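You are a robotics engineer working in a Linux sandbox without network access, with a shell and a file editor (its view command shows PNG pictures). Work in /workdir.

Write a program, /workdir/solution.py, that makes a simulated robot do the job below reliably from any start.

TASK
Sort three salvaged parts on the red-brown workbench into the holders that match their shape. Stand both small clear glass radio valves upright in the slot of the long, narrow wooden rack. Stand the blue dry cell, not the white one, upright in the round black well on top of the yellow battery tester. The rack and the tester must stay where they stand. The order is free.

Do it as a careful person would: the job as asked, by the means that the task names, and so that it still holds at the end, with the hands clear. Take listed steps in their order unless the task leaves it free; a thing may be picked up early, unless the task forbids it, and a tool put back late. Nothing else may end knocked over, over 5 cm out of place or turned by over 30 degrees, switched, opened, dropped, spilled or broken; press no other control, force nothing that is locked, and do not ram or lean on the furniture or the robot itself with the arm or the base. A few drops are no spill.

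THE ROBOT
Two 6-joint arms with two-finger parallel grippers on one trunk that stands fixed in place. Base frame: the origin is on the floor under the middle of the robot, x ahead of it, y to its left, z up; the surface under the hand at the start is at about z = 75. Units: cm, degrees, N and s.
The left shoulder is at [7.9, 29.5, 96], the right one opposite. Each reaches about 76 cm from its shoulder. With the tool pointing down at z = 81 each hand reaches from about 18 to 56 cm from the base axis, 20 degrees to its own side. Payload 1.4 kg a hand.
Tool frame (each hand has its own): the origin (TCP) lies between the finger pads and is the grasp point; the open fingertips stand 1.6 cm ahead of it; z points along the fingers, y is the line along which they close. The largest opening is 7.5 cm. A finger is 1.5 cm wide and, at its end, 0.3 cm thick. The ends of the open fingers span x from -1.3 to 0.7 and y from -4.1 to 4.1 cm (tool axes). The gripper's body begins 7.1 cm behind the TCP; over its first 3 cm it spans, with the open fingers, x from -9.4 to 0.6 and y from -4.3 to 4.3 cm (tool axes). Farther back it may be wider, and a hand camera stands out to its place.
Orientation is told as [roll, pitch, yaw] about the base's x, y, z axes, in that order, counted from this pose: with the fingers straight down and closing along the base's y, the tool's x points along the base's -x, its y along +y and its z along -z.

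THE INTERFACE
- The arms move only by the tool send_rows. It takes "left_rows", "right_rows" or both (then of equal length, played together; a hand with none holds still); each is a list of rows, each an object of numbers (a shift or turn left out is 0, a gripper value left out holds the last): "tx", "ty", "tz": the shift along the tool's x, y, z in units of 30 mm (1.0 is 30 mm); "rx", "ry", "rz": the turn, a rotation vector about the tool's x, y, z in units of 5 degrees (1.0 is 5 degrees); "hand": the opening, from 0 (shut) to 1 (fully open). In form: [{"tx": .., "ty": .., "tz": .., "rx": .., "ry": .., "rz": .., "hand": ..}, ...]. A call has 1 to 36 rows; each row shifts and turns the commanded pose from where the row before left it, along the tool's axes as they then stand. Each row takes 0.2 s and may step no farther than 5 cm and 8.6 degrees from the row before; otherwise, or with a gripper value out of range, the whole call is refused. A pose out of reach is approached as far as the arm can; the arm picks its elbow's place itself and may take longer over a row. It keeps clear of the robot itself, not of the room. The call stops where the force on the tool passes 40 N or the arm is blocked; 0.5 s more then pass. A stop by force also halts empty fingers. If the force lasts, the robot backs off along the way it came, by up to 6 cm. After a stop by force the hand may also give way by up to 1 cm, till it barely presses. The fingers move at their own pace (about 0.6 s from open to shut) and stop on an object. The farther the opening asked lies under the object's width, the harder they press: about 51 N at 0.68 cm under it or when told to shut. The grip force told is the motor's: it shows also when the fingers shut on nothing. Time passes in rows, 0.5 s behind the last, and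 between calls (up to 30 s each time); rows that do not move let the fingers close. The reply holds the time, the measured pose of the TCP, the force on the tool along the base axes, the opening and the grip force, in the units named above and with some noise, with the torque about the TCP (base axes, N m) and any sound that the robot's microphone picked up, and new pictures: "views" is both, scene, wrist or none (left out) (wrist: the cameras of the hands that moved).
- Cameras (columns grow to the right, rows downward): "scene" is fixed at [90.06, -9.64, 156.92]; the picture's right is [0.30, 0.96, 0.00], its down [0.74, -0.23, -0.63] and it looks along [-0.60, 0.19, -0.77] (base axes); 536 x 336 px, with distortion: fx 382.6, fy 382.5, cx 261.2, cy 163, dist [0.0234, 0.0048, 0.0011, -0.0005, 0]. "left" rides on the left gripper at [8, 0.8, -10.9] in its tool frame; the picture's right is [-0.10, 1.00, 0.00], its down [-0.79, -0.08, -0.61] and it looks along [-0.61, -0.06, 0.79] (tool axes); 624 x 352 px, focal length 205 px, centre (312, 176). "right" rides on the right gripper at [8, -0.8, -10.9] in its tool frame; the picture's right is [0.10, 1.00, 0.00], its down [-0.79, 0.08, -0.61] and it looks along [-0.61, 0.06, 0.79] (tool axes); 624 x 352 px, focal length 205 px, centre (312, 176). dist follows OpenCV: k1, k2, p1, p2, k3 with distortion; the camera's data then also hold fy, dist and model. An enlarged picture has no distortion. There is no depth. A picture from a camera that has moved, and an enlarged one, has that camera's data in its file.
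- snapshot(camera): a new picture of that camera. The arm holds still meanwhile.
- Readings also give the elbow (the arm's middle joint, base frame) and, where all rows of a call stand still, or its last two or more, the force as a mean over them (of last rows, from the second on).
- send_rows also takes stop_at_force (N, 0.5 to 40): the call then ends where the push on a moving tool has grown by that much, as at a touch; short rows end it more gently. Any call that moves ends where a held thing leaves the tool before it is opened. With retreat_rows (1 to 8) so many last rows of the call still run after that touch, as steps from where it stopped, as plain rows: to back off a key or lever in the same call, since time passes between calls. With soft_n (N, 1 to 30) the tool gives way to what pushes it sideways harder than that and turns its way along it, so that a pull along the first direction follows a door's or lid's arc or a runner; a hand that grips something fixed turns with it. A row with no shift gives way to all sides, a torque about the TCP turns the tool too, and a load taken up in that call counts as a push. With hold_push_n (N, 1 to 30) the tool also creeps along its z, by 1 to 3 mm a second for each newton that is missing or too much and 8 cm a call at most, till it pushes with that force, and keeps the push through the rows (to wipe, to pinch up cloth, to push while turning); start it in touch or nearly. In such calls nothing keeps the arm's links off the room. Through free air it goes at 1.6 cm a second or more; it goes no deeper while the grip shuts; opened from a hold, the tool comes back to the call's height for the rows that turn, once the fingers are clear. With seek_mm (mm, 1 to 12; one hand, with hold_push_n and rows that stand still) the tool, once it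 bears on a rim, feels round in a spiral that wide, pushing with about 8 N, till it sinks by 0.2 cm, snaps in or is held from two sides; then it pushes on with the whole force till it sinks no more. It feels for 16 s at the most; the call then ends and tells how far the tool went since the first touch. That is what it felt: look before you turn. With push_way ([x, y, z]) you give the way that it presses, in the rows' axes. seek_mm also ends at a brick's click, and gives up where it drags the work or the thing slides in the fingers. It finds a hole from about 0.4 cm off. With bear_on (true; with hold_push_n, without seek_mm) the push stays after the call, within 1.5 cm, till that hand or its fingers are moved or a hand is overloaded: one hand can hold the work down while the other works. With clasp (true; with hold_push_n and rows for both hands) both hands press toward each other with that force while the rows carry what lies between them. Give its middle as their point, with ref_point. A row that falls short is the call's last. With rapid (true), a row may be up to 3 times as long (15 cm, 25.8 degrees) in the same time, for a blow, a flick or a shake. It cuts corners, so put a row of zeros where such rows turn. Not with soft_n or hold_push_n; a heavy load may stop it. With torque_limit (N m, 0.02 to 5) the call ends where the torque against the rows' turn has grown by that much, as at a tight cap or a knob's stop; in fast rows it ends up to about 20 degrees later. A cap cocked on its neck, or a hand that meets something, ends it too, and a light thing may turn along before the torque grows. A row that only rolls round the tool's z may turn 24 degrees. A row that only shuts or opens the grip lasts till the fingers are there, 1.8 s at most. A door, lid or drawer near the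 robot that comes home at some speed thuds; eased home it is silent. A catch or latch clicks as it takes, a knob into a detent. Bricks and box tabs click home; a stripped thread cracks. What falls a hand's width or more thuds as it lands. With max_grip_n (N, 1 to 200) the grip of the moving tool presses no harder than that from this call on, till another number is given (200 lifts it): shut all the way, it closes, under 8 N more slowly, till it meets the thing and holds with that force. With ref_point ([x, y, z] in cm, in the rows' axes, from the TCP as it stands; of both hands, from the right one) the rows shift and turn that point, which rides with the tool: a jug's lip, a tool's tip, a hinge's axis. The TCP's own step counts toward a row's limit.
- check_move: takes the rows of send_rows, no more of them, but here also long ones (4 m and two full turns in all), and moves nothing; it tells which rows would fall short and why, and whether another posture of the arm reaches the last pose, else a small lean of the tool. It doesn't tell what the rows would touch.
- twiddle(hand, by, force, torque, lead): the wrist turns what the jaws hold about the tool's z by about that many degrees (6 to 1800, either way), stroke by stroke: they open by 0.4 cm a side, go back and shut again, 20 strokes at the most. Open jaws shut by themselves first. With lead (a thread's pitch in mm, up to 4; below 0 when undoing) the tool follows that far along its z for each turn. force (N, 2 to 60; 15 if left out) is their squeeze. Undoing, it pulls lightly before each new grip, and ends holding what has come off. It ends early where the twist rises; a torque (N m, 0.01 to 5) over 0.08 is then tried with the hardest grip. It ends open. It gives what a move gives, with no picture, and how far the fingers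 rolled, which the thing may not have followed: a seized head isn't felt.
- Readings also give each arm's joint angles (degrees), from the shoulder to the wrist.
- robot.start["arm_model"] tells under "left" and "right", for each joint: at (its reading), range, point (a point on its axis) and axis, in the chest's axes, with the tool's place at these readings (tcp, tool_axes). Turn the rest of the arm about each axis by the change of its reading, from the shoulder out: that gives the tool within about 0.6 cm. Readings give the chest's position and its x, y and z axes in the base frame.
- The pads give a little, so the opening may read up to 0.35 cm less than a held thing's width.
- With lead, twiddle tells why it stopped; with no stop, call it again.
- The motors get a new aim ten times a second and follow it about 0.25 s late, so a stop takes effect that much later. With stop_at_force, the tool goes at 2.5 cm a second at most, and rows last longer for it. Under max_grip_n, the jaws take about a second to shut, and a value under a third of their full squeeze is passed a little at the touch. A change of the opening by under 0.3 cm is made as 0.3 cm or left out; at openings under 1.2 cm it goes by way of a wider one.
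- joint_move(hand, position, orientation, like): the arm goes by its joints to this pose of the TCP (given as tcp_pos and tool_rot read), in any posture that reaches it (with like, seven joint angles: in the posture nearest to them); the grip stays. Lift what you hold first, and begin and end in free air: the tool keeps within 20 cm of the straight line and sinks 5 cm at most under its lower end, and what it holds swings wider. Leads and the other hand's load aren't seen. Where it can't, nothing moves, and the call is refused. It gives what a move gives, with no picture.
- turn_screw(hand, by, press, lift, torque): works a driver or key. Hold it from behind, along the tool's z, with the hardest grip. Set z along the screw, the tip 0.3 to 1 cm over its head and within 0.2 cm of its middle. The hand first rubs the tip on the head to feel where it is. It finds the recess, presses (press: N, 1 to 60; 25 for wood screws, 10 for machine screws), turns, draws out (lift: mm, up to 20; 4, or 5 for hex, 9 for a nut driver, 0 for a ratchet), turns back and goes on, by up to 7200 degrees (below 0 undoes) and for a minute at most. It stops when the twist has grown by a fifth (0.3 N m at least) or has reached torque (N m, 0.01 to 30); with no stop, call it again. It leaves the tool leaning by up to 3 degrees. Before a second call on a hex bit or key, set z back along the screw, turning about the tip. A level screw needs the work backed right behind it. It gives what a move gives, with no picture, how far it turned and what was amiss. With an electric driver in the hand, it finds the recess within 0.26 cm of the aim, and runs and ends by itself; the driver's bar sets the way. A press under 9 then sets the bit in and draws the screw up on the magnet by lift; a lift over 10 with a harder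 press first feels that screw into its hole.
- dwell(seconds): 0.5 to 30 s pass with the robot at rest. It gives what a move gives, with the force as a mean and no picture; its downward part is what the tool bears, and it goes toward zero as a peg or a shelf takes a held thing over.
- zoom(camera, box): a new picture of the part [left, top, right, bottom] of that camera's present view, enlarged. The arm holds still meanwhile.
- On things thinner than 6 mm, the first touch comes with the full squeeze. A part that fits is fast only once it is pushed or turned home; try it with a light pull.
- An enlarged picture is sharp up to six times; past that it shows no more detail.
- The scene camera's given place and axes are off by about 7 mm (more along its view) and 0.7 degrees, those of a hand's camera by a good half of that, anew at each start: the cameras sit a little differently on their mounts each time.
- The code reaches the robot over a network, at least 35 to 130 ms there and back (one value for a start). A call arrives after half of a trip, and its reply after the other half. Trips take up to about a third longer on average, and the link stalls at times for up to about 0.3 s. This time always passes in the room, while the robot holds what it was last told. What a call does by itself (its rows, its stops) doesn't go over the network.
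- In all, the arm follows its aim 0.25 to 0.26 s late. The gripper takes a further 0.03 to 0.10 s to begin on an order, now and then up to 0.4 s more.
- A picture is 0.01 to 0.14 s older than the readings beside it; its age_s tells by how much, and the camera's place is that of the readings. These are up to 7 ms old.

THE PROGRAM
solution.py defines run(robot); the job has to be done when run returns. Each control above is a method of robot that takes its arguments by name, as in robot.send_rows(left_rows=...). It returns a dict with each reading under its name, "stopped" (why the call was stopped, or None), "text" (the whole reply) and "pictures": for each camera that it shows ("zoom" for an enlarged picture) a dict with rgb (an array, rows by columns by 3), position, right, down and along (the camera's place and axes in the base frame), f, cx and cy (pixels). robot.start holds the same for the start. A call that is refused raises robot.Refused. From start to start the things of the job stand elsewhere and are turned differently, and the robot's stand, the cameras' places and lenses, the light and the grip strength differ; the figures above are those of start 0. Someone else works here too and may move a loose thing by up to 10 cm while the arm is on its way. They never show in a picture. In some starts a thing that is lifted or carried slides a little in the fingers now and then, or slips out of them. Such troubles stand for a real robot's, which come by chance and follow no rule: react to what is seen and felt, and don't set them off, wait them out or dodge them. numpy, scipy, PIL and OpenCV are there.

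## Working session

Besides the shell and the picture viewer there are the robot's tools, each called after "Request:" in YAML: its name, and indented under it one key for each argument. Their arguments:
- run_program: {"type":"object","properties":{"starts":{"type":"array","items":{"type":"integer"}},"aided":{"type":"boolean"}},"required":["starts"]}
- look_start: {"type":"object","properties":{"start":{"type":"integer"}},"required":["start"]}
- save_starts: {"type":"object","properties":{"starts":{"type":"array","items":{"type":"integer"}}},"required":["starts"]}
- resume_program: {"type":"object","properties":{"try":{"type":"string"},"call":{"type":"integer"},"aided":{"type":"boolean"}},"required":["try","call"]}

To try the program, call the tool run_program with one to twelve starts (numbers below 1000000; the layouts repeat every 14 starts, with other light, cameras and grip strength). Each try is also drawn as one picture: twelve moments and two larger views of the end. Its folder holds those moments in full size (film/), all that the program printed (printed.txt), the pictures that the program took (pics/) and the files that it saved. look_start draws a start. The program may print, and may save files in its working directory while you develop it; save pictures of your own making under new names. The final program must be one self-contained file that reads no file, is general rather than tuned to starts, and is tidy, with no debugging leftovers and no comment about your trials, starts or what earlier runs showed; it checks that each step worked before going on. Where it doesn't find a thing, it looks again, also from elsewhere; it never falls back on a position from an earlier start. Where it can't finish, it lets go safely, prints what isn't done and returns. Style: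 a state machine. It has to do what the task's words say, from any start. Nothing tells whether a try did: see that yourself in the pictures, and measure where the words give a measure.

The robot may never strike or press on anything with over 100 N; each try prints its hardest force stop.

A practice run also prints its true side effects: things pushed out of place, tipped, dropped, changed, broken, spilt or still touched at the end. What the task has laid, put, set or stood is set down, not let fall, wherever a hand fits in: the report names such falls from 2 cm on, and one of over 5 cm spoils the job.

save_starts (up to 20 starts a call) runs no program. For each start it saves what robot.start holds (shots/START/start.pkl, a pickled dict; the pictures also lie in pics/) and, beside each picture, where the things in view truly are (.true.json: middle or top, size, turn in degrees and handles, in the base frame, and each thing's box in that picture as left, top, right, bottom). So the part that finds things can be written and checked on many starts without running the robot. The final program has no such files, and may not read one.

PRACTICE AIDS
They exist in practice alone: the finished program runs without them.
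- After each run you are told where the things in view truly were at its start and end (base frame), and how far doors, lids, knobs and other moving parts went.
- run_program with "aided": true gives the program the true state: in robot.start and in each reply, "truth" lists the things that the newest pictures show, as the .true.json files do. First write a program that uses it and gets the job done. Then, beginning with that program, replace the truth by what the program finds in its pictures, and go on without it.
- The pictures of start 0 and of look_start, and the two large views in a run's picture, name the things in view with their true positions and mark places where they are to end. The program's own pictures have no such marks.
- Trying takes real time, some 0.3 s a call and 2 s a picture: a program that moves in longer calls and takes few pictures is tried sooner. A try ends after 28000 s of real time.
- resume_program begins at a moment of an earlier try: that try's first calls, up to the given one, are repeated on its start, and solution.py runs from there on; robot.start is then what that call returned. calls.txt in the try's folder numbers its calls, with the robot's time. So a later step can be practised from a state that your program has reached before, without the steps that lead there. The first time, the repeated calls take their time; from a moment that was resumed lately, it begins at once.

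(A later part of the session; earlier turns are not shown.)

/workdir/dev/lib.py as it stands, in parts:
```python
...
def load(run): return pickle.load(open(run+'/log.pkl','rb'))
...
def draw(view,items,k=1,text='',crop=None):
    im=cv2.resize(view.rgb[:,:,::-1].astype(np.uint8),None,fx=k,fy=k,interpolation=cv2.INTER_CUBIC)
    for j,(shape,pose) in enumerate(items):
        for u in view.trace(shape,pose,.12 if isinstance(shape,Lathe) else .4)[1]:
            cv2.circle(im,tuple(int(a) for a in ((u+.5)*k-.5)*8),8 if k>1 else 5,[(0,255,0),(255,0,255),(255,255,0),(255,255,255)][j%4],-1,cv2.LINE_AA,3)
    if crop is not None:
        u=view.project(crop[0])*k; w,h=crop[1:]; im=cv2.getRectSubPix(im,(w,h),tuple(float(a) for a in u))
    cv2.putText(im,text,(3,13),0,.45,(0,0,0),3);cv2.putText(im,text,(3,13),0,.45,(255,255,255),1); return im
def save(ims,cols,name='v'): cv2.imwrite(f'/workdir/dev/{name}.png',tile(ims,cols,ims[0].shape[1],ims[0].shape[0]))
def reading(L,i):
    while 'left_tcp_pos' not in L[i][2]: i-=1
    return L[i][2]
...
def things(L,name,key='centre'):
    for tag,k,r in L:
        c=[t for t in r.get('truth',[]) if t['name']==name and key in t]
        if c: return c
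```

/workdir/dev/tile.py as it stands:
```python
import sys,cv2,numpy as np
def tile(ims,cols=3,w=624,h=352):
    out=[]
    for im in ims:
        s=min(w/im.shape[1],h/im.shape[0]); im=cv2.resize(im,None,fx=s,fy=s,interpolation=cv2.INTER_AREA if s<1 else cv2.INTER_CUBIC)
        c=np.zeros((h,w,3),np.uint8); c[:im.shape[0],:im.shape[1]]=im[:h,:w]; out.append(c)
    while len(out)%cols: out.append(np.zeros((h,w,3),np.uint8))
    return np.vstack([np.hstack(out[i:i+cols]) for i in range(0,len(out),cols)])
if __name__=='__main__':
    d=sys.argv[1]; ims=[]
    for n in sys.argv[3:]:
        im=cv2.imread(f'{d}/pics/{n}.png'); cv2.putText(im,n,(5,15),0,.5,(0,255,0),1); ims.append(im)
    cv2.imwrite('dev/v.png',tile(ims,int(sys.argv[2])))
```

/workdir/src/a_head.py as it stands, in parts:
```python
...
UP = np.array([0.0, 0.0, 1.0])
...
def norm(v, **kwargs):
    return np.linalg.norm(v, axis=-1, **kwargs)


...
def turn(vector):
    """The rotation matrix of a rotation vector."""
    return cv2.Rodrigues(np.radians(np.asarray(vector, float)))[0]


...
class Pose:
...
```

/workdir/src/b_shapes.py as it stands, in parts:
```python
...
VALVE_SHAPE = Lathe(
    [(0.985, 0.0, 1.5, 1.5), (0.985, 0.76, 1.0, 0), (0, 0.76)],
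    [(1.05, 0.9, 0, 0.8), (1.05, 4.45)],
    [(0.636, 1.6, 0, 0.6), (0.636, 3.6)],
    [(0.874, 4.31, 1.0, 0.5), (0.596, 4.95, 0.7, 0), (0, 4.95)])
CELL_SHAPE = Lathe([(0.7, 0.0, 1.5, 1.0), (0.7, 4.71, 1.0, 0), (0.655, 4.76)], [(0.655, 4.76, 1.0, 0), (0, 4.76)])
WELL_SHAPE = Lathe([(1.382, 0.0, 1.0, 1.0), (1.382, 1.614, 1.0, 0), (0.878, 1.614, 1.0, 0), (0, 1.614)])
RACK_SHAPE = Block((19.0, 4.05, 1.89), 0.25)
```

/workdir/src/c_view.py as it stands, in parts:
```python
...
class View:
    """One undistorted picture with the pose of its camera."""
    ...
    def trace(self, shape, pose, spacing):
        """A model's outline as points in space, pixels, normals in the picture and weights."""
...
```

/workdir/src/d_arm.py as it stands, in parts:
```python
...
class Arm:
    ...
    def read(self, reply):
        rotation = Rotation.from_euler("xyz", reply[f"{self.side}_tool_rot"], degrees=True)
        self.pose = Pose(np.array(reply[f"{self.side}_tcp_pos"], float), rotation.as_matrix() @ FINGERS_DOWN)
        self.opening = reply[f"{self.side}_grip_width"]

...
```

```bash
cd /workdir; grep -n '==\|plan' runs/013_start11/trace.txt | cut -c1-170 | sed -n 9,30p; awk '/== INSERT/{n++} n==2' runs/013_start11/trace.txt | grep -v 'seek\|held' | cut -c1-125 | head -90
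```

```text
97:[ 71    71] == SURVEY
102:[ 84    79] == PLAN
104:[ 84    79]   plan 7.98 right blue cell [53.76  6.47 75.  ] -> tester's well [ 54.87 -12.73  78.  ] lean 48.00
105:[ 84    79] == APPROACH
110:[ 88    91] == GRASP
122:[ 99   107] == CARRY
133:[105   117] == INSERT
488:[289   217] == PUT_BACK
538:[315   241] == RELEASE
542:[318   246] == SURVEY
547:[331   254] == PLAN
549:[331   254]   plan 9.02 right blue cell [54.14  6.35 75.  ] -> tester's well [ 54.87 -12.73  78.  ] lean 48.00
550:[331   254] == APPROACH
554:[334   266] == GRASP
564:[343   280] == CARRY
575:[349   290] == INSERT
642:[386   313] == RELEASE
647:[390   318] == SURVEY
651:[402   324] == PLAN
653:[402   324]   plan 9.56 left valve [70.47 17.34 75.  ] -> rack [64.48  8.33 75.5 ] lean 52.00
654:[402   324] == APPROACH
658:[405   335] == GRASP
[105   117] == INSERT
[106   121]    travel right True [ 53.55 -13.17  85.71] err [ 0.26 -0.12  1.04]
[107   121]        fit cell 0.75 [ 53.98 -13.08  82.94] d [-0.03 -0.02  0.01] tilt 2.18
[108   121]        fit well 0.89 [ 53.56 -12.76  77.84] d [-0.06 -0.05  0.07] tilt 3.47
[109   122]    nudge True [-0.36  0.08 -0.99] got [-0.44  0.08 -1.16] F [-3.3 -0.6  1. ]
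[110   122]        fit cell 0.74 [ 53.53 -13.03  81.8 ] d [-0.03 -0.01  0.01] tilt 2.70
[111   122]        fit well 0.89 [ 53.58 -12.84  77.82] d [ 0.02 -0.08 -0.02] tilt 3.56
[112   124]    nudge True [ 0.09  0.   -1.  ] got [-0.02  0.03 -0.94] F [-1.2 -0.4  2.1]
[113   124]        fit cell 0.75 [ 53.56 -12.98  80.85] d [ 0.02  0.01 -0.  ] tilt 2.77
[114   124]        fit well 0.88 [ 53.61 -12.88  77.83] d [ 0.03 -0.04  0.01] tilt 3.52
[115   126]    nudge True [ 0.08 -0.03 -1.  ] got [ 0.04  0.01 -0.9 ] F [-2.2 -0.8  2.1]
[116   126]        fit cell 0.76 [ 53.61 -13.    79.96] d [-0.02 -0.01  0.01] tilt 2.70
[117   126]        fit well 0.89 [ 53.61 -12.94  77.82] d [-0.   -0.06 -0.01] tilt 3.46
[118   127]    nudge True [ 0.02 -0.04 -0.55] got [ 0.21  0.05 -0.37] F [-0.7  0.2  1.8]
[119   127]        fit cell 0.75 [ 53.82 -12.96  79.6 ] d [-0.01 -0.    0.  ] tilt 2.70
[120   127]        fit well 0.88 [ 53.61 -12.97  77.83] d [-0.   -0.03  0.01] tilt 3.50
[121   128]    nudge True [-0.19 -0.12  0.03] got [ 0.02 -0.07 -0.03] F [-0.8  0.7  2. ]
[122   128]        fit cell 0.78 [ 53.84 -13.03  79.56] d [-0.01 -0.    0.  ] tilt 2.85
[123   128]        fit well 0.88 [ 53.6  -12.97  77.82] d [-0.01  0.   -0.01] tilt 3.52
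[124   130]    nudge True [-0.21 -0.04  0.04] got [-0.01 -0.   -0.01] F [-0.1  0.4  0.8]
[125   130]        fit cell 0.78 [ 53.82 -13.05  79.57] d [-0. -0.  0.] tilt 3.39
[126   130]        fit well 0.88 [ 53.59 -12.97  77.82] d [-0.01 -0.    0.01] tilt 3.53
[127   132]    nudge True [-0.2  -0.03  0.04] got [-0.02  0.01 -0.02] F [-1.9  0.2  1.1]
[128   132]        fit cell 0.78 [ 53.79 -13.03  79.58] d [-0. -0. -0.] tilt 3.47
[129   132]        fit well 0.88 [ 53.56 -12.95  77.83] d [-0.03  0.02  0.01] tilt 3.53
[130   133]    nudge True [-0.2  -0.03  0.05] got [-0.01 -0.01 -0.01] F [-1.8 -0.5  1.5]
[131   133]        fit cell 0.79 [ 53.78 -13.07  79.6 ] d [0. 0. 0.] tilt 3.94
[132   133]        fit well 0.88 [ 53.55 -12.98  77.84] d [-0.   -0.03  0.01] tilt 3.57
[133   134]    nudge True [-0.2  -0.02  0.04] got [-0.01  0.05 -0.03] F [0.4 1.1 2.6]
[134   134]        fit cell 0.78 [ 53.77 -13.05  79.6 ] d [-0.  0. -0.] tilt 3.95
[135   134]        fit well 0.89 [ 53.54 -12.96  77.84] d [-0.01  0.02  0.  ] tilt 3.57
[136   136]    nudge True [-0.2  -0.02  0.04] got [-0.01  0.03 -0.04] F [0.2 0.7 1.7]
[137   136]        fit cell 0.78 [ 53.75 -13.05  79.59] d [ 0.  0. -0.] tilt 3.99
[138   136]        fit well 0.88 [ 53.53 -12.96  77.83] d [-0.01 -0.   -0.01] tilt 3.58
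[139   137]    nudge True [-0.19 -0.02  0.04] got [-0.02  0.05 -0.03] F [-2.  -0.7  1.7]
[140   137]        fit cell 0.78 [ 53.74 -13.03  79.57] d [-0. -0.  0.] tilt 4.19
[141   137]        fit well 0.88 [ 53.53 -12.94  77.81] d [-0.    0.02 -0.02] tilt 3.55
[142   139]    nudge True [-0.18 -0.02  0.04] got [-0.03  0.04 -0.01] F [1.8 0.6 2.7]
[143   139]        fit cell 0.78 [ 53.73 -13.02  79.57] d [ 0. -0.  0.] tilt 4.18
[144   139]        fit well 0.88 [ 53.53 -12.92  77.81] d [-0.    0.02 -0.  ] tilt 3.56
[145   140]    nudge True [-0.18 -0.02  0.04] got [-0.02  0.01 -0.01] F [1.3 0.1 0.6]
[146   140]        fit cell 0.78 [ 53.7  -13.    79.56] d [-0.  0.  0.] tilt 4.23
[147   140]        fit well 0.88 [ 53.51 -12.9   77.81] d [-0.02  0.02 -0.  ] tilt 3.54
[148   142]    nudge True [-0.17 -0.01  0.04] got [-0.03 -0.   -0.01] F [0.5 0.6 1.5]
[149   142]        fit cell 0.78 [ 53.67 -13.01  79.54] d [0. 0. 0.] tilt 4.31
[150   142]        fit well 0.88 [ 53.51 -12.9   77.79] d [ 0.01  0.   -0.02] tilt 3.57
[151   143]    nudge True [-0.13 -0.    0.04] got [-0.    0.01  0.02] F [1.3 0.7 2. ]
[152   143]        fit cell 0.77 [ 53.66 -13.01  79.54] d [ 0. -0.  0.] tilt 4.32
[153   143]        fit well 0.88 [ 53.51 -12.9   77.79] d [-0.01  0.    0.  ] tilt 3.58
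[154   145]    nudge True [-0.12 -0.    0.04] got [-0.01  0.01  0.01] F [1.3 1.  1.8]
[155   145]        fit cell 0.78 [ 53.65 -13.02  79.57] d [-0. -0.  0.] tilt 4.35
[156   145]        fit well 0.89 [ 53.51 -12.91  77.82] d [-0.   -0.01  0.03] tilt 3.56
[157   146]    nudge True [-0.12  0.    0.04] got [-0.06  0.05 -0.01] F [ 1.1 -0.1  1.4]
[158   146]        fit cell 0.77 [ 53.61 -12.98  79.56] d [0.01 0.   0.  ] tilt 4.48
[159   146]        fit well 0.88 [ 53.49 -12.87  77.81] d [-0.02  0.04 -0.01] tilt 3.52
[160   148]    nudge True [-0.1   0.04 -0.55] got [-0.02  0.2  -0.04] F [ 2.4 -0.2  3.6]
[161   148]        fit cell 0.73 [ 53.58 -12.82  79.53] d [-0.01 -0.   -0.  ] tilt 3.76
[162   148]        fit well 0.88 [ 53.44 -12.73  77.78] d [-0.05  0.15 -0.03] tilt 3.49
[163   149]    nudge True [-0.1  -0.01  0.05] got [ 0.02  0.03 -0.  ] F [ 2.3 -0.1  2.8]
[164   149]        fit cell 0.78 [ 53.58 -12.82  79.51] d [-0.  0.  0.] tilt 3.72
[165   149]        fit well 0.88 [ 53.45 -12.73  77.76] d [ 0.01 -0.   -0.02] tilt 3.47
[166   151]    nudge True [-0.1  -0.02  0.05] got [0.03 0.04 0.01] F [3.1 0.6 3.5]
[167   151]        fit cell 0.78 [ 53.58 -12.82  79.51] d [-0.02 -0.01  0.  ] tilt 3.64
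[168   151]        fit well 0.88 [ 53.44 -12.74  77.77] d [-0.01 -0.01  0.  ] tilt 3.49
[169   152]    nudge True [-0.11 -0.02  0.05] got [ 0.04  0.06 -0.  ] F [2.9 0.5 3.8]
[170   152]        fit cell 0.79 [ 53.6  -12.81  79.49] d [ 0.  0. -0.] tilt 3.59
[171   152]        fit well 0.88 [ 53.42 -12.74  77.75] d [-0.02  0.   -0.01] tilt 3.46
[172   154]    nudge True [-0.14 -0.04  0.06] got [0.03 0.05 0.01] F [2.9 0.2 3.8]
[173   154]        fit cell 0.77 [ 53.63 -12.81  79.5 ] d [ 0.01  0.   -0.  ] tilt 3.55
[174   154]        fit well 0.89 [ 53.45 -12.75  77.76] d [ 0.03 -0.01  0.01] tilt 3.48
[175   155]    nudge True [-0.15 -0.04  0.06] got [-0.01  0.05 -0.01] F [3.8 0.2 3.5]
[176   155]        fit cell 0.77 [ 53.63 -12.8   79.48] d [ 0.01  0.   -0.  ] tilt 3.57
[177   155]        fit well 0.89 [ 53.44 -12.74  77.76] d [-0.01  0.   -0.01] tilt 3.46
[178   157]    nudge True [-0.16 -0.05  0.07] got [-0.01  0.05  0.  ] F [1.3 0.2 3. ]
[179   157]        fit cell 0.77 [ 53.6  -12.78  79.51] d [-0.02 -0.01  0.01] tilt 3.58
[180   157]        fit well 0.89 [ 53.43 -12.73  77.78] d [-0.01  0.02  0.02] tilt 3.50
[181   158]    nudge True [-0.14 -0.05  0.06] got [ 0.    0.03 -0.03] F [ 1.9 -0.4  2.7]
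[182   158]        fit cell 0.76 [ 53.59 -12.78  79.51] d [ 0.  0. -0.] tilt 3.58
[183   158]        fit well 0.89 [ 53.43 -12.73  77.78] d [-0. -0. -0.] tilt 3.49
[184   160]    nudge True [-0.13 -0.05  0.06] got [ 0.01  0.04 -0.03] F [2.1 1.3 2.9]
[185   160]        fit cell 0.77 [ 53.59 -12.77  79.48] d [-0. -0.  0.] tilt 3.57
[186   160]        fit well 0.88 [ 53.41 -12.72  77.75] d [-0.01  0.   -0.03] tilt 3.50
[187   161]    nudge True [-0.14 -0.06  0.06] got [ 0.01  0.01 -0.  ] F [4.  0.9 4.3]
[188   161]        fit cell 0.77 [ 53.6  -12.81  79.48] d [ 0.01  0.   -0.  ] tilt 3.44
[189   161]        fit well 0.89 [ 53.43 -12.76  77.75] d [ 0.01 -0.04 -0.  ] tilt 3.48
[190   162]    nudge True [-0.14 -0.06  0.06] got [-0.03  0.04 -0.  ] F [4.1 1.3 3.3]
[191   162]        fit cell 0.76 [ 53.58 -12.79  79.45] d [-0. -0.  0.] tilt 3.39
[192   162]        fit well 0.89 [ 53.42 -12.74  77.72] d [-0.01  0.02 -0.03] tilt 3.45
[193   164]    nudge True [-0.14 -0.06  0.07] got [-0.03  0.01  0.01] F [0.7 0.4 3.6]
[194   164]        fit cell 0.75 [ 53.57 -12.79  79.43] d [ 0.  0. -0.] tilt 3.35
```

```bash
cd /workdir; awk '/== INSERT/{n++} n==2' runs/013_start11/trace.txt | grep  'nudge\|==\|travel' | cut -c1-125 | sed -n '32,80p'; cat > dev/pic.py <<'EOF'
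# usage: pic.py run call call ... : annotated zoom pictures
from lib import *
run='/workdir/runs/'+sys.argv[1]; L=load(run); F=pickle.load(open(run+'/fits.pkl','rb'))
SH={'valve':VALVE_SHAPE,'cell':CELL_SHAPE,'well':WELL_SHAPE,'rack':RACK_SHAPE}
ims=[]
for a in sys.argv[2:]:
    plain=a.endswith('p'); i=int(a.rstrip('p'))
    v=View(L[i][2]['pictures']['zoom']); items=[]; txt=f'{i} {L[i][0]}'
    fs=[f for f in F if f[0]==i and f[2] in SH]
    if fs:
        f=max(fs,key=lambda f:f[3]); v.camera=Pose(f[6],f[7]); txt+=f' {f[2]} {f[3]:.2f}'
        if not plain: items=[(SH[f[2]],Pose(f[4],f[5]))]
    im=draw(v,items,1,txt); ims.append(cv2.resize(im,(420,int(420*im.shape[0]/im.shape[1])),interpolation=cv2.INTER_AREA))
save(ims,3)
EOF
cd dev; python3 pic.py 013_start11 116 117 120 120p 126p 141p 200p 250p 288p && echo ok
```

```text
[196   165]    nudge True [-0.12 -0.06  0.06] got [-0.02  0.02  0.04] F [3.6 0.1 4. ]
[199   167]    nudge True [-0.12 -0.06  0.06] got [-0.01  0.01  0.02] F [3.6 0.6 4.2]
[202   168]    nudge True [-0.1  -0.06  0.06] got [-0.02  0.02  0.02] F [4.6 0.1 4.6]
[205   170]    nudge True [-0.1  -0.07  0.06] got [-0.1  -0.04 -0.01] F [3.5 1.1 3.7]
[208   171]    nudge True [-0.06 -0.01 -0.55] got [-0.01  0.01 -0.03] F [2.  0.3 5.5]
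[211   173]    nudge True [-0.07 -0.01 -0.55] got [ 0.02 -0.01 -0.04] F [ 0.2 -1.4  8.2]
[215   175]    nudge True [ 0.01 -0.03  0.6 ] got [-0.29 -0.06 -0.02] F [ 1.8 -1.3  1.5]
[218   176]    nudge True [-0.08 -0.08  0.28] got [-1.48 -0.47 -1.01] F [ 2.6 -0.7  0.5]
[221   178]    nudge True [0.39 0.09 0.28] got [ 0.01 -0.01 -0.02] F [2.7 0.4 1.2]
[224   180]    nudge True [0.32 0.06 0.32] got [ 0.03 -0.03 -0.  ] F [ 0.1 -0.2  1. ]
[227   181]    nudge True [0.29 0.04 0.33] got [-0.01  0.07  0.01] F [2.4 0.9 0.7]
[230   183]    nudge True [0.83 0.24 0.25] got [ 0.07 -0.01 -0.17] F [0.2 0.1 1.1]
[233   185]    nudge True [0.34 0.07 0.13] got [ 0.03 -0.02  0.02] F [ 0.4 -0.4  0.9]
[236   186]    nudge True [0.24 0.12 0.15] got [-0.02  0.02  0.  ] F [2.3 0.1 1.3]
[239   188]    nudge True [0.16 0.08 0.18] got [-0.02  0.05  0.  ] F [-0.2 -0.3  0.5]
[242   189]    nudge True [0.11 0.02 0.19] got [-0.01  0.03 -0.01] F [-0.2  0.5 -0.1]
[245   191]    nudge True [0.67 0.21 0.29] got [0.36 0.2  0.24] F [1.1 0.3 0.2]
[248   193]    nudge True [0.64 0.22 0.16] got [ 0.47  0.25 -0.33] F [-0.8 -0.6  3. ]
[251   195]    nudge True [ 0.14  0.1  -0.55] got [ 0.44  0.11 -0.06] F [-1.1 -0.3  3.2]
[254   196]    nudge True [-0.01  0.03 -0.55] got [ 0.3   0.13 -0.01] F [-1.8 -1.2  4.6]
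[258   199]    nudge True [ 0.01 -0.03  0.6 ] got [-0.1   0.02  0.04] F [ 4.5  0.5 -3. ]
[261   200]    nudge True [0.46 0.15 0.34] got [0.13 0.05 0.21] F [ 3.9  0.6 -1.8]
[264   202]    nudge True [0.83 0.28 0.28] got [ 0.45  0.23 -0.05] F [-1.4  0.4  1.8]
[267   204]    nudge True [0.66 0.26 0.28] got [0.53 0.2  0.21] F [-2.1 -1.5  2.3]
[270   206]    nudge True [0.57 0.25 0.26] got [0.53 0.21 0.18] F [-2.6 -0.7  3. ]
[273   208]    nudge True [0.33 0.18 0.26] got [0.31 0.13 0.27] F [-1.6 -0.4  3.3]
[276   209]    nudge True [0.33 0.17 0.23] got [0.37 0.21 0.32] F [-1.3 -0.5  2.3]
[279   211]    nudge True [0.35 0.19 0.27] got [0.34 0.21 0.23] F [-1.6 -0.9  1. ]
[282   213]    nudge True [-0.02  0.1  -0.54] got [0.22 0.17 0.  ] F [-3.  -1.1  1.7]
[286   215]    nudge True [ 0.02 -0.04  0.6 ] got [-0.08 -0.04  0.18] F [ 2.  -0.1 -3.8]
[289   217]    nudge True [-0.36 -0.1   0.08] got [-0.26 -0.08  0.21] F [ 1.6  0.  -2.5]
[289   217] == PUT_BACK
[290   218]    travel right True [ 55.42 -12.05  89.  ] err [-0.28 -0.11 -0.31]
[291   225]    travel right True [51.69  5.36 81.48] err [0.67 0.16 1.49]
[293   226]    nudge True [-0.69 -0.15 -0.45] got [-0.64 -0.09 -0.58] F [0.  0.1 0.8]
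[295   227]    nudge True [-0.07 -0.06 -0.45] got [-0.09 -0.13 -0.55] F [ 0.3 -0.7  1.3]
[297   229]    nudge True [-0.01  0.06 -0.45] got [-0.04 -0.03 -0.36] F [-1.  -1.1  1.5]
[299   230]    nudge True [ 0.03  0.1  -0.45] got [-0.04  0.12 -0.48] F [-0.6 -0.9  2.8]
[301   231]    nudge True [ 0.07 -0.02 -0.45] got [-0.07 -0.07 -0.62] F [-1.8 -2.   1.8]
[303   233]    nudge True [ 0.11  0.07 -0.45] got [ 0.19  0.14 -0.22] F [ 0.8 -0.2  0.7]
[305   234]    nudge True [-0.08 -0.07 -0.45] got [-0.11 -0.1  -0.58] F [-0.4 -0.6  2. ]
[307   236]    nudge True [ 0.04  0.02 -0.45] got [-0.05 -0.05 -0.51] F [-1.6 -2.1  1.7]
[309   237]    nudge True [ 0.07  0.06 -0.45] got [ 0.11  0.07 -0.19] F [-2.5 -2.2  5.1]
[311   238]    nudge True [-0.07 -0.01 -0.45] got [-0.05  0.02 -0.04] F [-2.  -2.7  7. ]
[313   240]    nudge True [-0.07 -0.04 -0.45] got [-0.02  0.01 -0.05] F [-4.3 -2.8  9.6]
[315   241] == RELEASE
[317   244]    nudge True [0.  0.  1.2] got [-0.09 -0.04  0.03] F [ 3.4  1.4 -3.5]
[318   246]    travel right True [51.56  5.5  81.99] err [0.   0.04 0.19]
[318   246] == SURVEY
ok
```

View /workdir/dev/v.png

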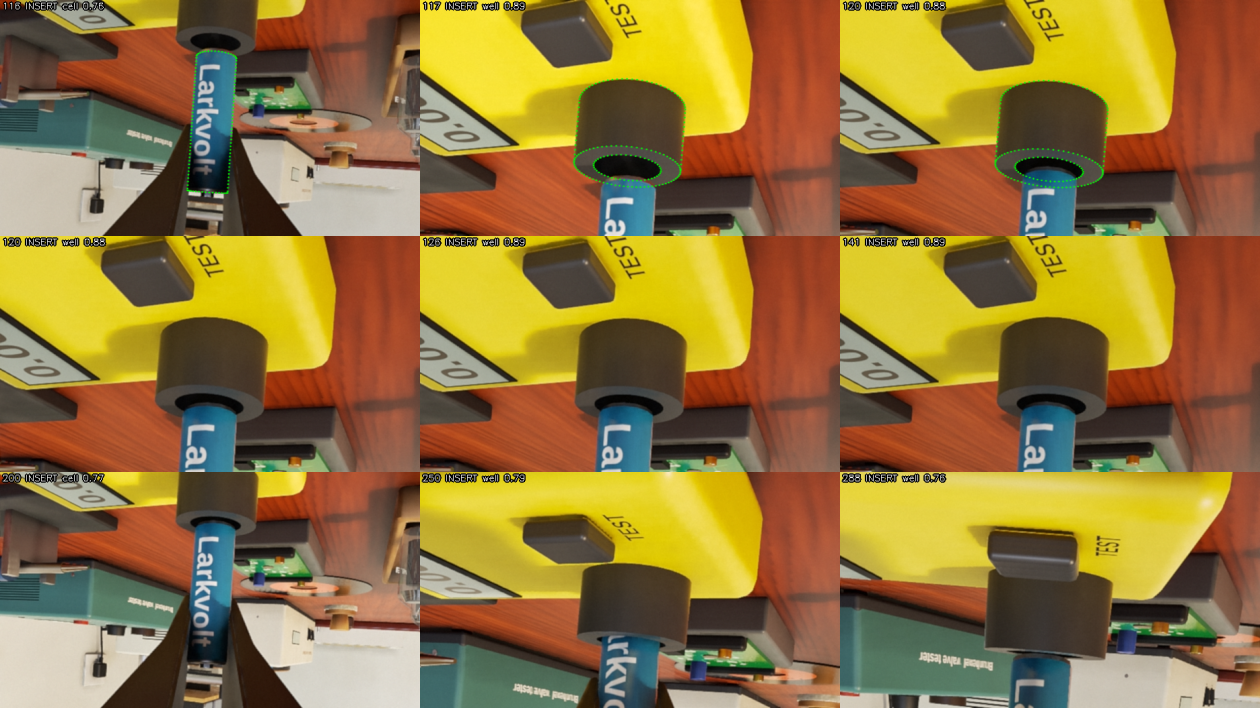

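```bash
cd /workdir/dev; cat > t14.py <<'EOF'
from lib import *
L=load('/workdir/runs/013_start11')
for i in (117,120,126): 
    print(i,[ {k:v for k,v in t.items() if k not in('box','handles')} for t in L[i][2]['truth'] if t['name'] in('dry cell','battery tester well')])
print(L[118][1]); print(L[118][2].keys())
EOF
python3 t14.py; cd ..; grep -n '==\|plan\|travel.*False' runs/013_start9/trace.txt | cut -c1-170 | sed -n '16,70p'
```

```text
117 [{'name': 'dry cell', 'centre': [53.7, -13.0, 82.4], 'size': [1.4, 1.4, 4.9], 'yaw': 41.0, 'tilt': 4, 'foot_top_z': [79.9, 84.9]}, {'name': 'battery tester well', 'top': [53.5, -13.2, 78.0], 'size': [1.8, 1.8], 'yaw': -135.0}, {'name': 'dry cell', 'centre': [47.4, -26.2, 77.4], 'size': [1.4, 1.4, 4.9], 'yaw': -15.0, 'tilt': 0, 'foot_top_z': [75.0, 79.9]}]
120 [{'name': 'dry cell', 'centre': [53.9, -13.0, 82.1], 'size': [1.4, 1.4, 4.9], 'yaw': 41.0, 'tilt': 4, 'foot_top_z': [79.5, 84.6]}, {'name': 'battery tester well', 'top': [53.5, -13.2, 78.0], 'size': [1.8, 1.8], 'yaw': -135.0}, {'name': 'dry cell', 'centre': [47.4, -26.2, 77.4], 'size': [1.4, 1.4, 4.9], 'yaw': -15.0, 'tilt': 0, 'foot_top_z': [75.0, 79.9]}]
126 [{'name': 'dry cell', 'centre': [53.9, -13.1, 82.0], 'size': [1.4, 1.4, 4.9], 'yaw': 42.0, 'tilt': 4, 'foot_top_z': [79.5, 84.5]}, {'name': 'battery tester well', 'top': [53.5, -13.2, 78.0], 'size': [1.8, 1.8], 'yaw': -135.0}, {'name': 'dry cell', 'centre': [47.4, -26.2, 77.4], 'size': [1.4, 1.4, 4.9], 'yaw': -15.0, 'tilt': 0, 'foot_top_z': [75.0, 79.9]}]
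{'right_rows': [{'tx': 0.14135313377349235, 'ty': -0.02362752728222617, 'tz': 0.11565152235730854, 'rx': 0.007043384869132438, 'ry': -7.65281173908483e-05, 'rz': -0.001469472097764549}, {'tx': 0.0, 'ty': 0.0, 'tz': 0.0, 'rx': -3.797833814001205e-16, 'ry': 2.582649231046865e-16, 'rz': 3.779861983147184e-16}, {'tx': 0.0, 'ty': 0.0, 'tz': 0.0, 'rx': 0.0, 'ry': 0.0, 'rz': 0.0}]}
dict_keys(['stopped', 'time', 'left_tcp_pos', 'left_tool_rot', 'left_force', 'left_mean force', 'left_ft_torque', 'left_grip_width', 'left_finger_force', 'left_joint angles', 'left_elbow', 'right_tcp_pos', 'right_tool_rot', 'right_force', 'right_mean force', 'right_ft_torque', 'right_grip_width', 'right_finger_force', 'right_joint angles', 'right_elbow', "right joints allow a turn about the tool's z of", 'chest position', 'chest axes', 'truth', 'pictures'])
192:[130   136] == RELEASE
197:[134   141] == SURVEY
203:[146   147] == PLAN
205:[146   147]   plan 17.16 right blue cell [ 64.4 -13.5  75. ] -> bench [22.  4. 75.] lean 44.00
206:[146   147] == APPROACH
211:[150   158] == GRASP
221:[159   173] == CARRY
231:[165   191] == INSERT
232:[166   194]    travel right False [22.14  4.29 81.36] err [-0.08 -0.16  5.16]
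233:[166   194] == PUT_BACK
279:[191   222] == RELEASE
283:[194   227] == SURVEY
289:[206   234] == PLAN
291:[206   234]   plan 17.24 right blue cell [ 64.8  -13.27  75.  ] -> bench [30.  0. 75.] lean 48.00
292:[206   234] == APPROACH
296:[209   245] == GRASP
306:[218   260] == CARRY
316:[224   278] == INSERT
353:[243   296] == RELEASE
357:[246   301] == SURVEY
363:[258   310] == PLAN
365:[258   310]   plan 10.37 left blue cell [30.2   0.51 75.  ] -> tester's well [66.38  7.44 78.  ] lean 52.00
366:[258   310] == APPROACH
367:[260   318]    travel left False [22.78  9.55 88.  ] err [ 2.7  13.14  5.75]
368:[260   318] == SURVEY
374:[272   321] == PLAN
376:[272   321]   plan 10.46 left blue cell [30.19  0.51 75.  ] -> tester's well [66.38  7.44 78.  ] lean 52.00
377:[272   321] == APPROACH
381:[275   333] == GRASP
389:[282   347] == CARRY
400:[289   360] == INSERT
659:[426   434] == RELEASE
664:[430   440] == SURVEY
667:[432   449] == FINISH
```

View /workdir/runs/013_start9/film.png

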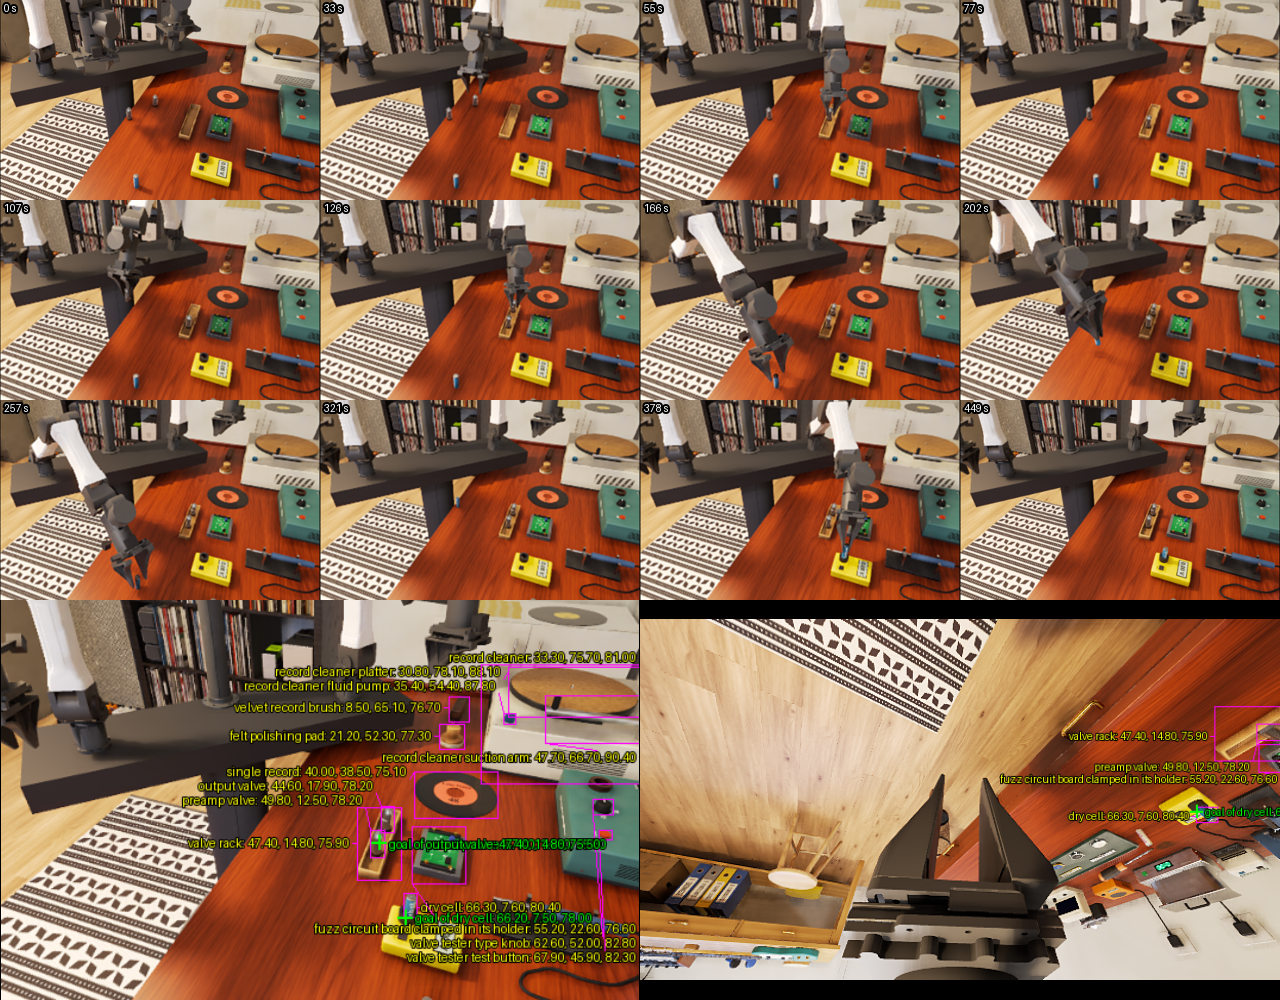

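```bash
cd /workdir/dev; cat > ins.py <<'EOF'
# per insertion: true foot relative to true holder at each step; usage ins.py [-v] runs...
from lib import *
args=sys.argv[1:]; V='-v' in args; args=[a for a in args if a!='-v']
def find(L,i,names,near=None):
    for j in range(i,max(i-6,-1),-1):
        c=[t for t in L[j][2].get('truth',[]) if t['name'] in names]
        if c: return c if near is None else [min(c,key=lambda t:norm(np.array(t['centre'])-near))]
    return []
for run in [r for a in args for r in sorted(glob.glob('/workdir/runs/'+a),key=lambda s:(s.split('_')[0],int(s.split('start')[1])))]:
    L=load(run); out=[]
    w0=things(L,'battery tester well','top')[0]; r0=things(L,'valve rack','top')[0]
    i=0
    while i<len(L):
        if L[i][0] not in('INSERT','PUT_BACK'): i+=1; continue
        j=i
        while j<len(L) and L[j][0]==L[i][0]: j+=1
        side=[k for k in L[i][1] if k.endswith('_rows')][0][:-5]
        cell=reading(L,i)[side+'_grip_width']<1.7
        rows=[]; Fz=[]; 
        for k in range(i,j):
            r=L[k][2]
            if side+'_tcp_pos' in r and k+2<len(L):
                tcp=np.array(r[side+'_tcp_pos']); p=find(L,k+2,('dry cell',) if cell else('preamp valve','output valve'),tcp)
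                h=[t for t in find(L,k+2,('battery tester well',) if cell else ('valve rack',)) if 'top' in t]
                Fz.append(r[side+'_force'][2])
                if p and h:
                    p,h=p[0],h[0]; d=turn(-h['yaw']*UP)@(np.array(p['centre'])-h['top'])
                    rows.append((k,np.hypot(*d[:2]) if cell else d[1],p['foot_top_z'][0]-(79.6 if cell else 76.8),p['tilt'],np.array(h['top']),h['yaw'],r[side+'_tool_rot']))
        if rows:
            mv=norm(rows[-1][4]-rows[0][4])
            out.append(f"{'c' if cell else 'v'}{side[0]}{'' if L[i][0]=='INSERT' else 'P'} n={len(Fz):2d} F={max(Fz):4.1f} z={rows[-1][2]:4.1f} tilt={rows[-1][3]:2.0f} mv={mv:.1f}")
            if V:
                for r in rows: print('   ',r[0],f'{r[1]:.2f} {r[2]:.1f} t{r[3]}',r[4],r[5],r[6])
        i=j
    print(os.path.basename(run).ljust(14),' | '.join(out))
EOF
python3 ins.py '011_*' '012_*' '013_*'
```

```text
011_start0     vl n=12 F= 3.3 z=-1.3 tilt= 0 mv=0.0 | vl n=13 F= 4.0 z=-1.3 tilt= 0 mv=0.0 | cr n=12 F= 6.2 z=-1.6 tilt= 0 mv=0.0
012_start1     vl n=12 F= 3.8 z=-1.3 tilt= 0 mv=0.0 | vl n=12 F= 3.5 z=-1.3 tilt= 0 mv=0.0 | cr n=11 F= 4.7 z=-1.6 tilt= 0 mv=0.0
012_start2     vr n=11 F= 5.3 z=-1.3 tilt= 0 mv=0.0 | vl n=12 F= 3.1 z=-1.3 tilt= 0 mv=0.0 | cr n=12 F= 7.7 z=-1.6 tilt= 0 mv=0.0
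012_start3     vl n=11 F= 3.5 z=-1.3 tilt= 0 mv=0.0 | vl n=18 F= 2.9 z=-1.3 tilt= 0 mv=0.0 | cr n=13 F= 5.6 z=-1.6 tilt= 0 mv=0.1
012_start4     vl n=11 F= 2.8 z=-1.3 tilt= 0 mv=0.0 | cr n=13 F= 4.0 z=-1.6 tilt= 0 mv=0.0 | vl n=13 F= 2.9 z=-1.3 tilt= 0 mv=0.0
012_start5     vl n=10 F= 4.0 z=-1.3 tilt= 0 mv=0.0 | cr n=11 F= 5.6 z=-1.6 tilt= 0 mv=0.0 | vl n=13 F= 3.5 z=-1.3 tilt= 0 mv=0.1
012_start6     vr n=12 F= 4.1 z=-1.3 tilt= 0 mv=0.0 | vl n=17 F= 4.1 z=-1.3 tilt= 0 mv=0.1 | cr n=14 F= 4.7 z=-1.6 tilt= 0 mv=0.0
012_start7     vl n=16 F= 3.3 z=-1.3 tilt= 0 mv=0.0 | vl n=12 F= 3.6 z=-1.3 tilt= 0 mv=0.0 | cr n=25 F= 2.7 z=-1.6 tilt= 0 mv=0.1
013_start8     vr n=11 F= 3.4 z=-1.3 tilt= 0 mv=0.0 | vl n=13 F= 3.3 z=-1.3 tilt= 0 mv=0.0 | cr n=39 F= 8.9 z=-1.6 tilt= 0 mv=0.2
013_start9     vl n=10 F= 5.4 z=-1.3 tilt= 0 mv=0.0 | vl n=13 F=10.2 z=-1.3 tilt= 0 mv=0.0 | cr n= 1 F= 2.3 z= 5.4 tilt= 7 mv=0.0 | crP n=14 F= 3.1 z=-4.6 tilt= 0 mv=0.0 | cr n=10 F= 5.2 z=-4.6 tilt= 0 mv=0.0 | cl n=47 F= 3.5 z=-1.6 tilt= 0 mv=0.1
013_start10    vr n=10 F= 2.7 z=-1.3 tilt= 0 mv=0.0 | cr n=13 F= 5.3 z=-1.6 tilt= 0 mv=0.0 | vl n=12 F= 2.7 z=-1.3 tilt= 0 mv=0.0
013_start11    vl n=10 F= 4.3 z=-1.3 tilt= 0 mv=0.0 | cr n=64 F= 8.2 z=-4.6 tilt= 0 mv=2.8 | crP n=14 F= 9.6 z=-4.6 tilt= 0 mv=0.0 | cr n=13 F= 4.5 z=-1.6 tilt= 0 mv=0.0 | vl n=14 F= 4.4 z=-1.3 tilt= 0 mv=0.0
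013_start12    vr n=12 F= 2.3 z=-1.3 tilt= 0 mv=0.0 | cr n=11 F= 5.2 z=-1.6 tilt= 0 mv=0.0 | vl n=14 F= 3.5 z=-1.3 tilt= 0 mv=0.1
013_start13    vr n=11 F= 5.6 z=-1.3 tilt= 0 mv=0.0 | cr n=12 F= 6.0 z=-1.6 tilt= 0 mv=0.0 | vl n=16 F= 2.7 z=-1.3 tilt= 0 mv=0.0
```

```bash
cd /workdir/dev; cat > ins2.py <<'EOF'
# one insertion in detail: ins2.py run first last
from lib import *
run='/workdir/runs/'+sys.argv[1]; L=load(run); a,b=int(sys.argv[2]),int(sys.argv[3])
F=pickle.load(open(run+'/fits.pkl','rb')); tr=open(run+'/trace.txt').read().split('\n')
prev=None
for k in range(a,b):
    keys=[x for x in L[k][1] if x.endswith('_rows')]
    if not keys: continue
    side=keys[0][:-5]; r=L[k][2]; J=np.array(r[side+'_joint angles'])[[0,1,3,4,5,6]]
    best=lambda i:max([f for f in F if f[0]==i],key=lambda f:f[3],default=None)
    p,h=best(k+1),best(k+2); est=''
    if p and h: e=(p[4]-h[4])@h[5]; est=f'est {e[0]:5.2f} {e[1]:5.2f} {e[2]-1.6:5.2f}'
    n=[t for t in tr if t.startswith(f'[{k:3d} ') and 'nudge' in t]
    n=re.sub(r' +',' ',n[0].split('True')[1]).replace('[ ','[') if n else ''
    print(k,n.split(' F')[0].ljust(46),est,'dJ',(J-prev).round(1) if prev is not None else J,'Fz',r[side+'_force'][2])
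    prev=J
EOF
grep -n '== INS\|== REL' ../runs/013_start8/trace.txt ../runs/012_start7/trace.txt | cut -c1-70 | awk 'NR%6==5||NR%6==0'; python3 ins2.py 013_start9 289 380
```

```text
../runs/013_start8/trace.txt:232:[169   203] == INSERT
../runs/013_start8/trace.txt:442:[280   267] == RELEASE
../runs/012_start7/trace.txt:264:[183   202] == INSERT
../runs/012_start7/trace.txt:403:[256   245] == RELEASE
290                                                est  0.35  0.49  2.98 dJ [17.8 53.7 66.6  5.5 78.  -8.1] Fz 1.2
293  [-0.32 -0.52 -1. ] got [-0.43 -0.51 -1.11]    est  0.03 -0.03  1.88 dJ [ 0.5  0.8  1.  -1.6  0.1  0.4] Fz 0.5
296  [-0. 0.01 -1. ] got [-0.22 0.12 -1.17]        est -0.08  0.04  0.69 dJ [ 0.1  1.2  0.  -0.5  0.2 -0.1] Fz 0.3
299  [0.1 -0.06 -0.34] got [-0.17 -0.02 -0.57]     est -0.15 -0.01  0.10 dJ [ 0.   0.7 -0.3 -0.1  0.1  0. ] Fz 0.3
302  [0.14 0.02 0.1 ] got [0.2 -0.02 0.26]         est -0.10  0.11  0.32 dJ [ 0.   0.   0.  -0.9  0.1  0. ] Fz 0.4
305  [-0.1 0.04 -0. ] got [-0.12 0.06 0.04]        est  0.00  0.02  0.30 dJ [0. 0. 0. 0. 0. 0.] Fz 1.5
308  [-0.03 -0.01 -0.55] got [0.07 0.03 -0.13]     est  0.25 -0.07  0.17 dJ [ 0.   0.3  0.3 -1.1  0.   0. ] Fz 1.9
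311  [-0.24 0.07 0.02] got [-0.2 0.05 -0.06]       est  0.20 -0.39  0.12 dJ [-0.5  0.   0.3 -0.2 -1.8 -0.1] Fz 1.1
314  [-0.04 0.29 0.09] got [-0.15 0.28 -0.03]      est -0.04 -0.04  0.10 dJ [-0.6  0.   0.   0.2 -1.3  0.2] Fz 1.3
317  [0.04 0.04 -0.55] got [0.09 0.08 -0. ]        est  0.22 -0.05  0.12 dJ [-0.1  0.2  0.  -0.7 -0.5 -0.3] Fz 2.3
320  [-0.22 0.05 0.07] got [-0.17 0.05 -0.02]      est  0.15 -0.03  0.11 dJ [-0.2  0.   0.   0.  -0.5  0.2] Fz 1.3
323  [-0.16 0.04 0.09] got [-0.22 0.12 -0.04]      est  0.07 -0.00  0.13 dJ [-0.4  0.  -0.1  0.5 -1.1  0.4] Fz 2.6
326  [-0. -0.05 -0.55] got [-0.08 -0.26 -0.02]     est  0.20 -0.05  0.13 dJ [ 0.7  0.1  0.1 -0.6  1.4  0. ] Fz 3.5
329  [-0.2 0.05 0.07] got [-0.21 0.18 -0.01]       est  0.08  0.07  0.10 dJ [ 0.5  0.1 -1.3  2.3  2.1  0. ] Fz 2.1
332  [-0.07 -0.07 0.09] got [-0.16 0.08 -0.03]     est  0.00  0.13  0.10 dJ [ 0.2  0.  -0.2  0.5  0.5 -0.5] Fz 0.8
335  [-0.02 -0.12 0.1 ] got [-0.14 0.04 -0.02]     est -0.01  0.14  0.10 dJ [ 0.3  0.1 -0.5  0.8  0.9  0. ] Fz 2.1
338  [0.01 -0.14 0.1 ] got [-0.13 0.02 0.03]       est -0.03  0.16  0.10 dJ [ 0.1  0.  -0.1  0.   0.1  0. ] Fz 1.2
341  [0.01 -0.14 0.1 ] got [-0.16 0.03 0.01]       est -0.07  0.17  0.10 dJ [ 0.   0.2 -0.5  0.7  0.2 -0.1] Fz 2.6
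344  [0.05 -0.16 0.1 ] got [-0.1 0. 0.03]          est -0.05  0.15  0.10 dJ [ 0.1 -0.1  0.   0.   0.2  0. ] Fz 1.3
347  [0.04 -0.14 0.1 ] got [-0.14 -0.2 0.01]       est  0.01 -0.11  0.12 dJ [ 0.2  0.2 -0.2  0.1  0.  -0.1] Fz 1.3
350  [0.06 0.07 0.09] got [-0.11 0.03 -0.01]       est -0.06 -0.07  0.10 dJ [ 0.   0.  -0.1  0.   0.   0. ] Fz 1.7
353  [0.06 0.07 0.09] got [-0.06 0.04 0. ]         est -0.02 -0.10  0.11 dJ [ 0.   0.1 -0.2  0.2  0.1  0.1] Fz 0.9
356  [0.02 0.1 0.09] got [-0.15 0.05 -0.01]        est -0.07 -0.08  0.11 dJ [ 0.   0.2 -0.7  0.8  0.1 -0.1] Fz 1.6
359  [0.07 0.09 0.09] got [-0.1 0.03 0.03]         est -0.05 -0.10  0.11 dJ [0.2 0.  0.  0.  0.5 0.1] Fz 1.1
362  [0.04 0.1 0.08] got [-0.13 0.04 -0.01]        est -0.05 -0.10  0.12 dJ [0.  0.  0.  0.1 0.  0. ] Fz 0.2
365  [0.05 0.1 0.08] got [-0.11 0.01 0. ]          est -0.04 -0.11  0.12 dJ [0.1 0.  0.  0.  0.3 0. ] Fz 1.1
368  [0.04 0.11 0.08] got [-0.09 0.08 0.01]        est  0.05 -0.17  0.14 dJ [ 0.   0.   0.   0.   0.2 -0.4] Fz 0.1
371  [0.02 0.11 0.07] got [-0.25 0.28 -0.01]       est -0.19  0.06  0.12 dJ [ 0.   0.  -0.5  1.   0.2  0. ] Fz 0.3
374  [0.17 -0.04 0.08] got [-0.08 0.06 0.11]       est -0.16  0.06  0.21 dJ [-0.1  0.  -0.3  0.4  0.  -0.2] Fz 0.0
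377  [0.14 -0.06 0. ] got [-0. 0.01 0.02]          est -0.03  0.02  0.23 dJ [ 0.   0.4 -0.7  0.4  0.   0. ] Fz 0.3
```

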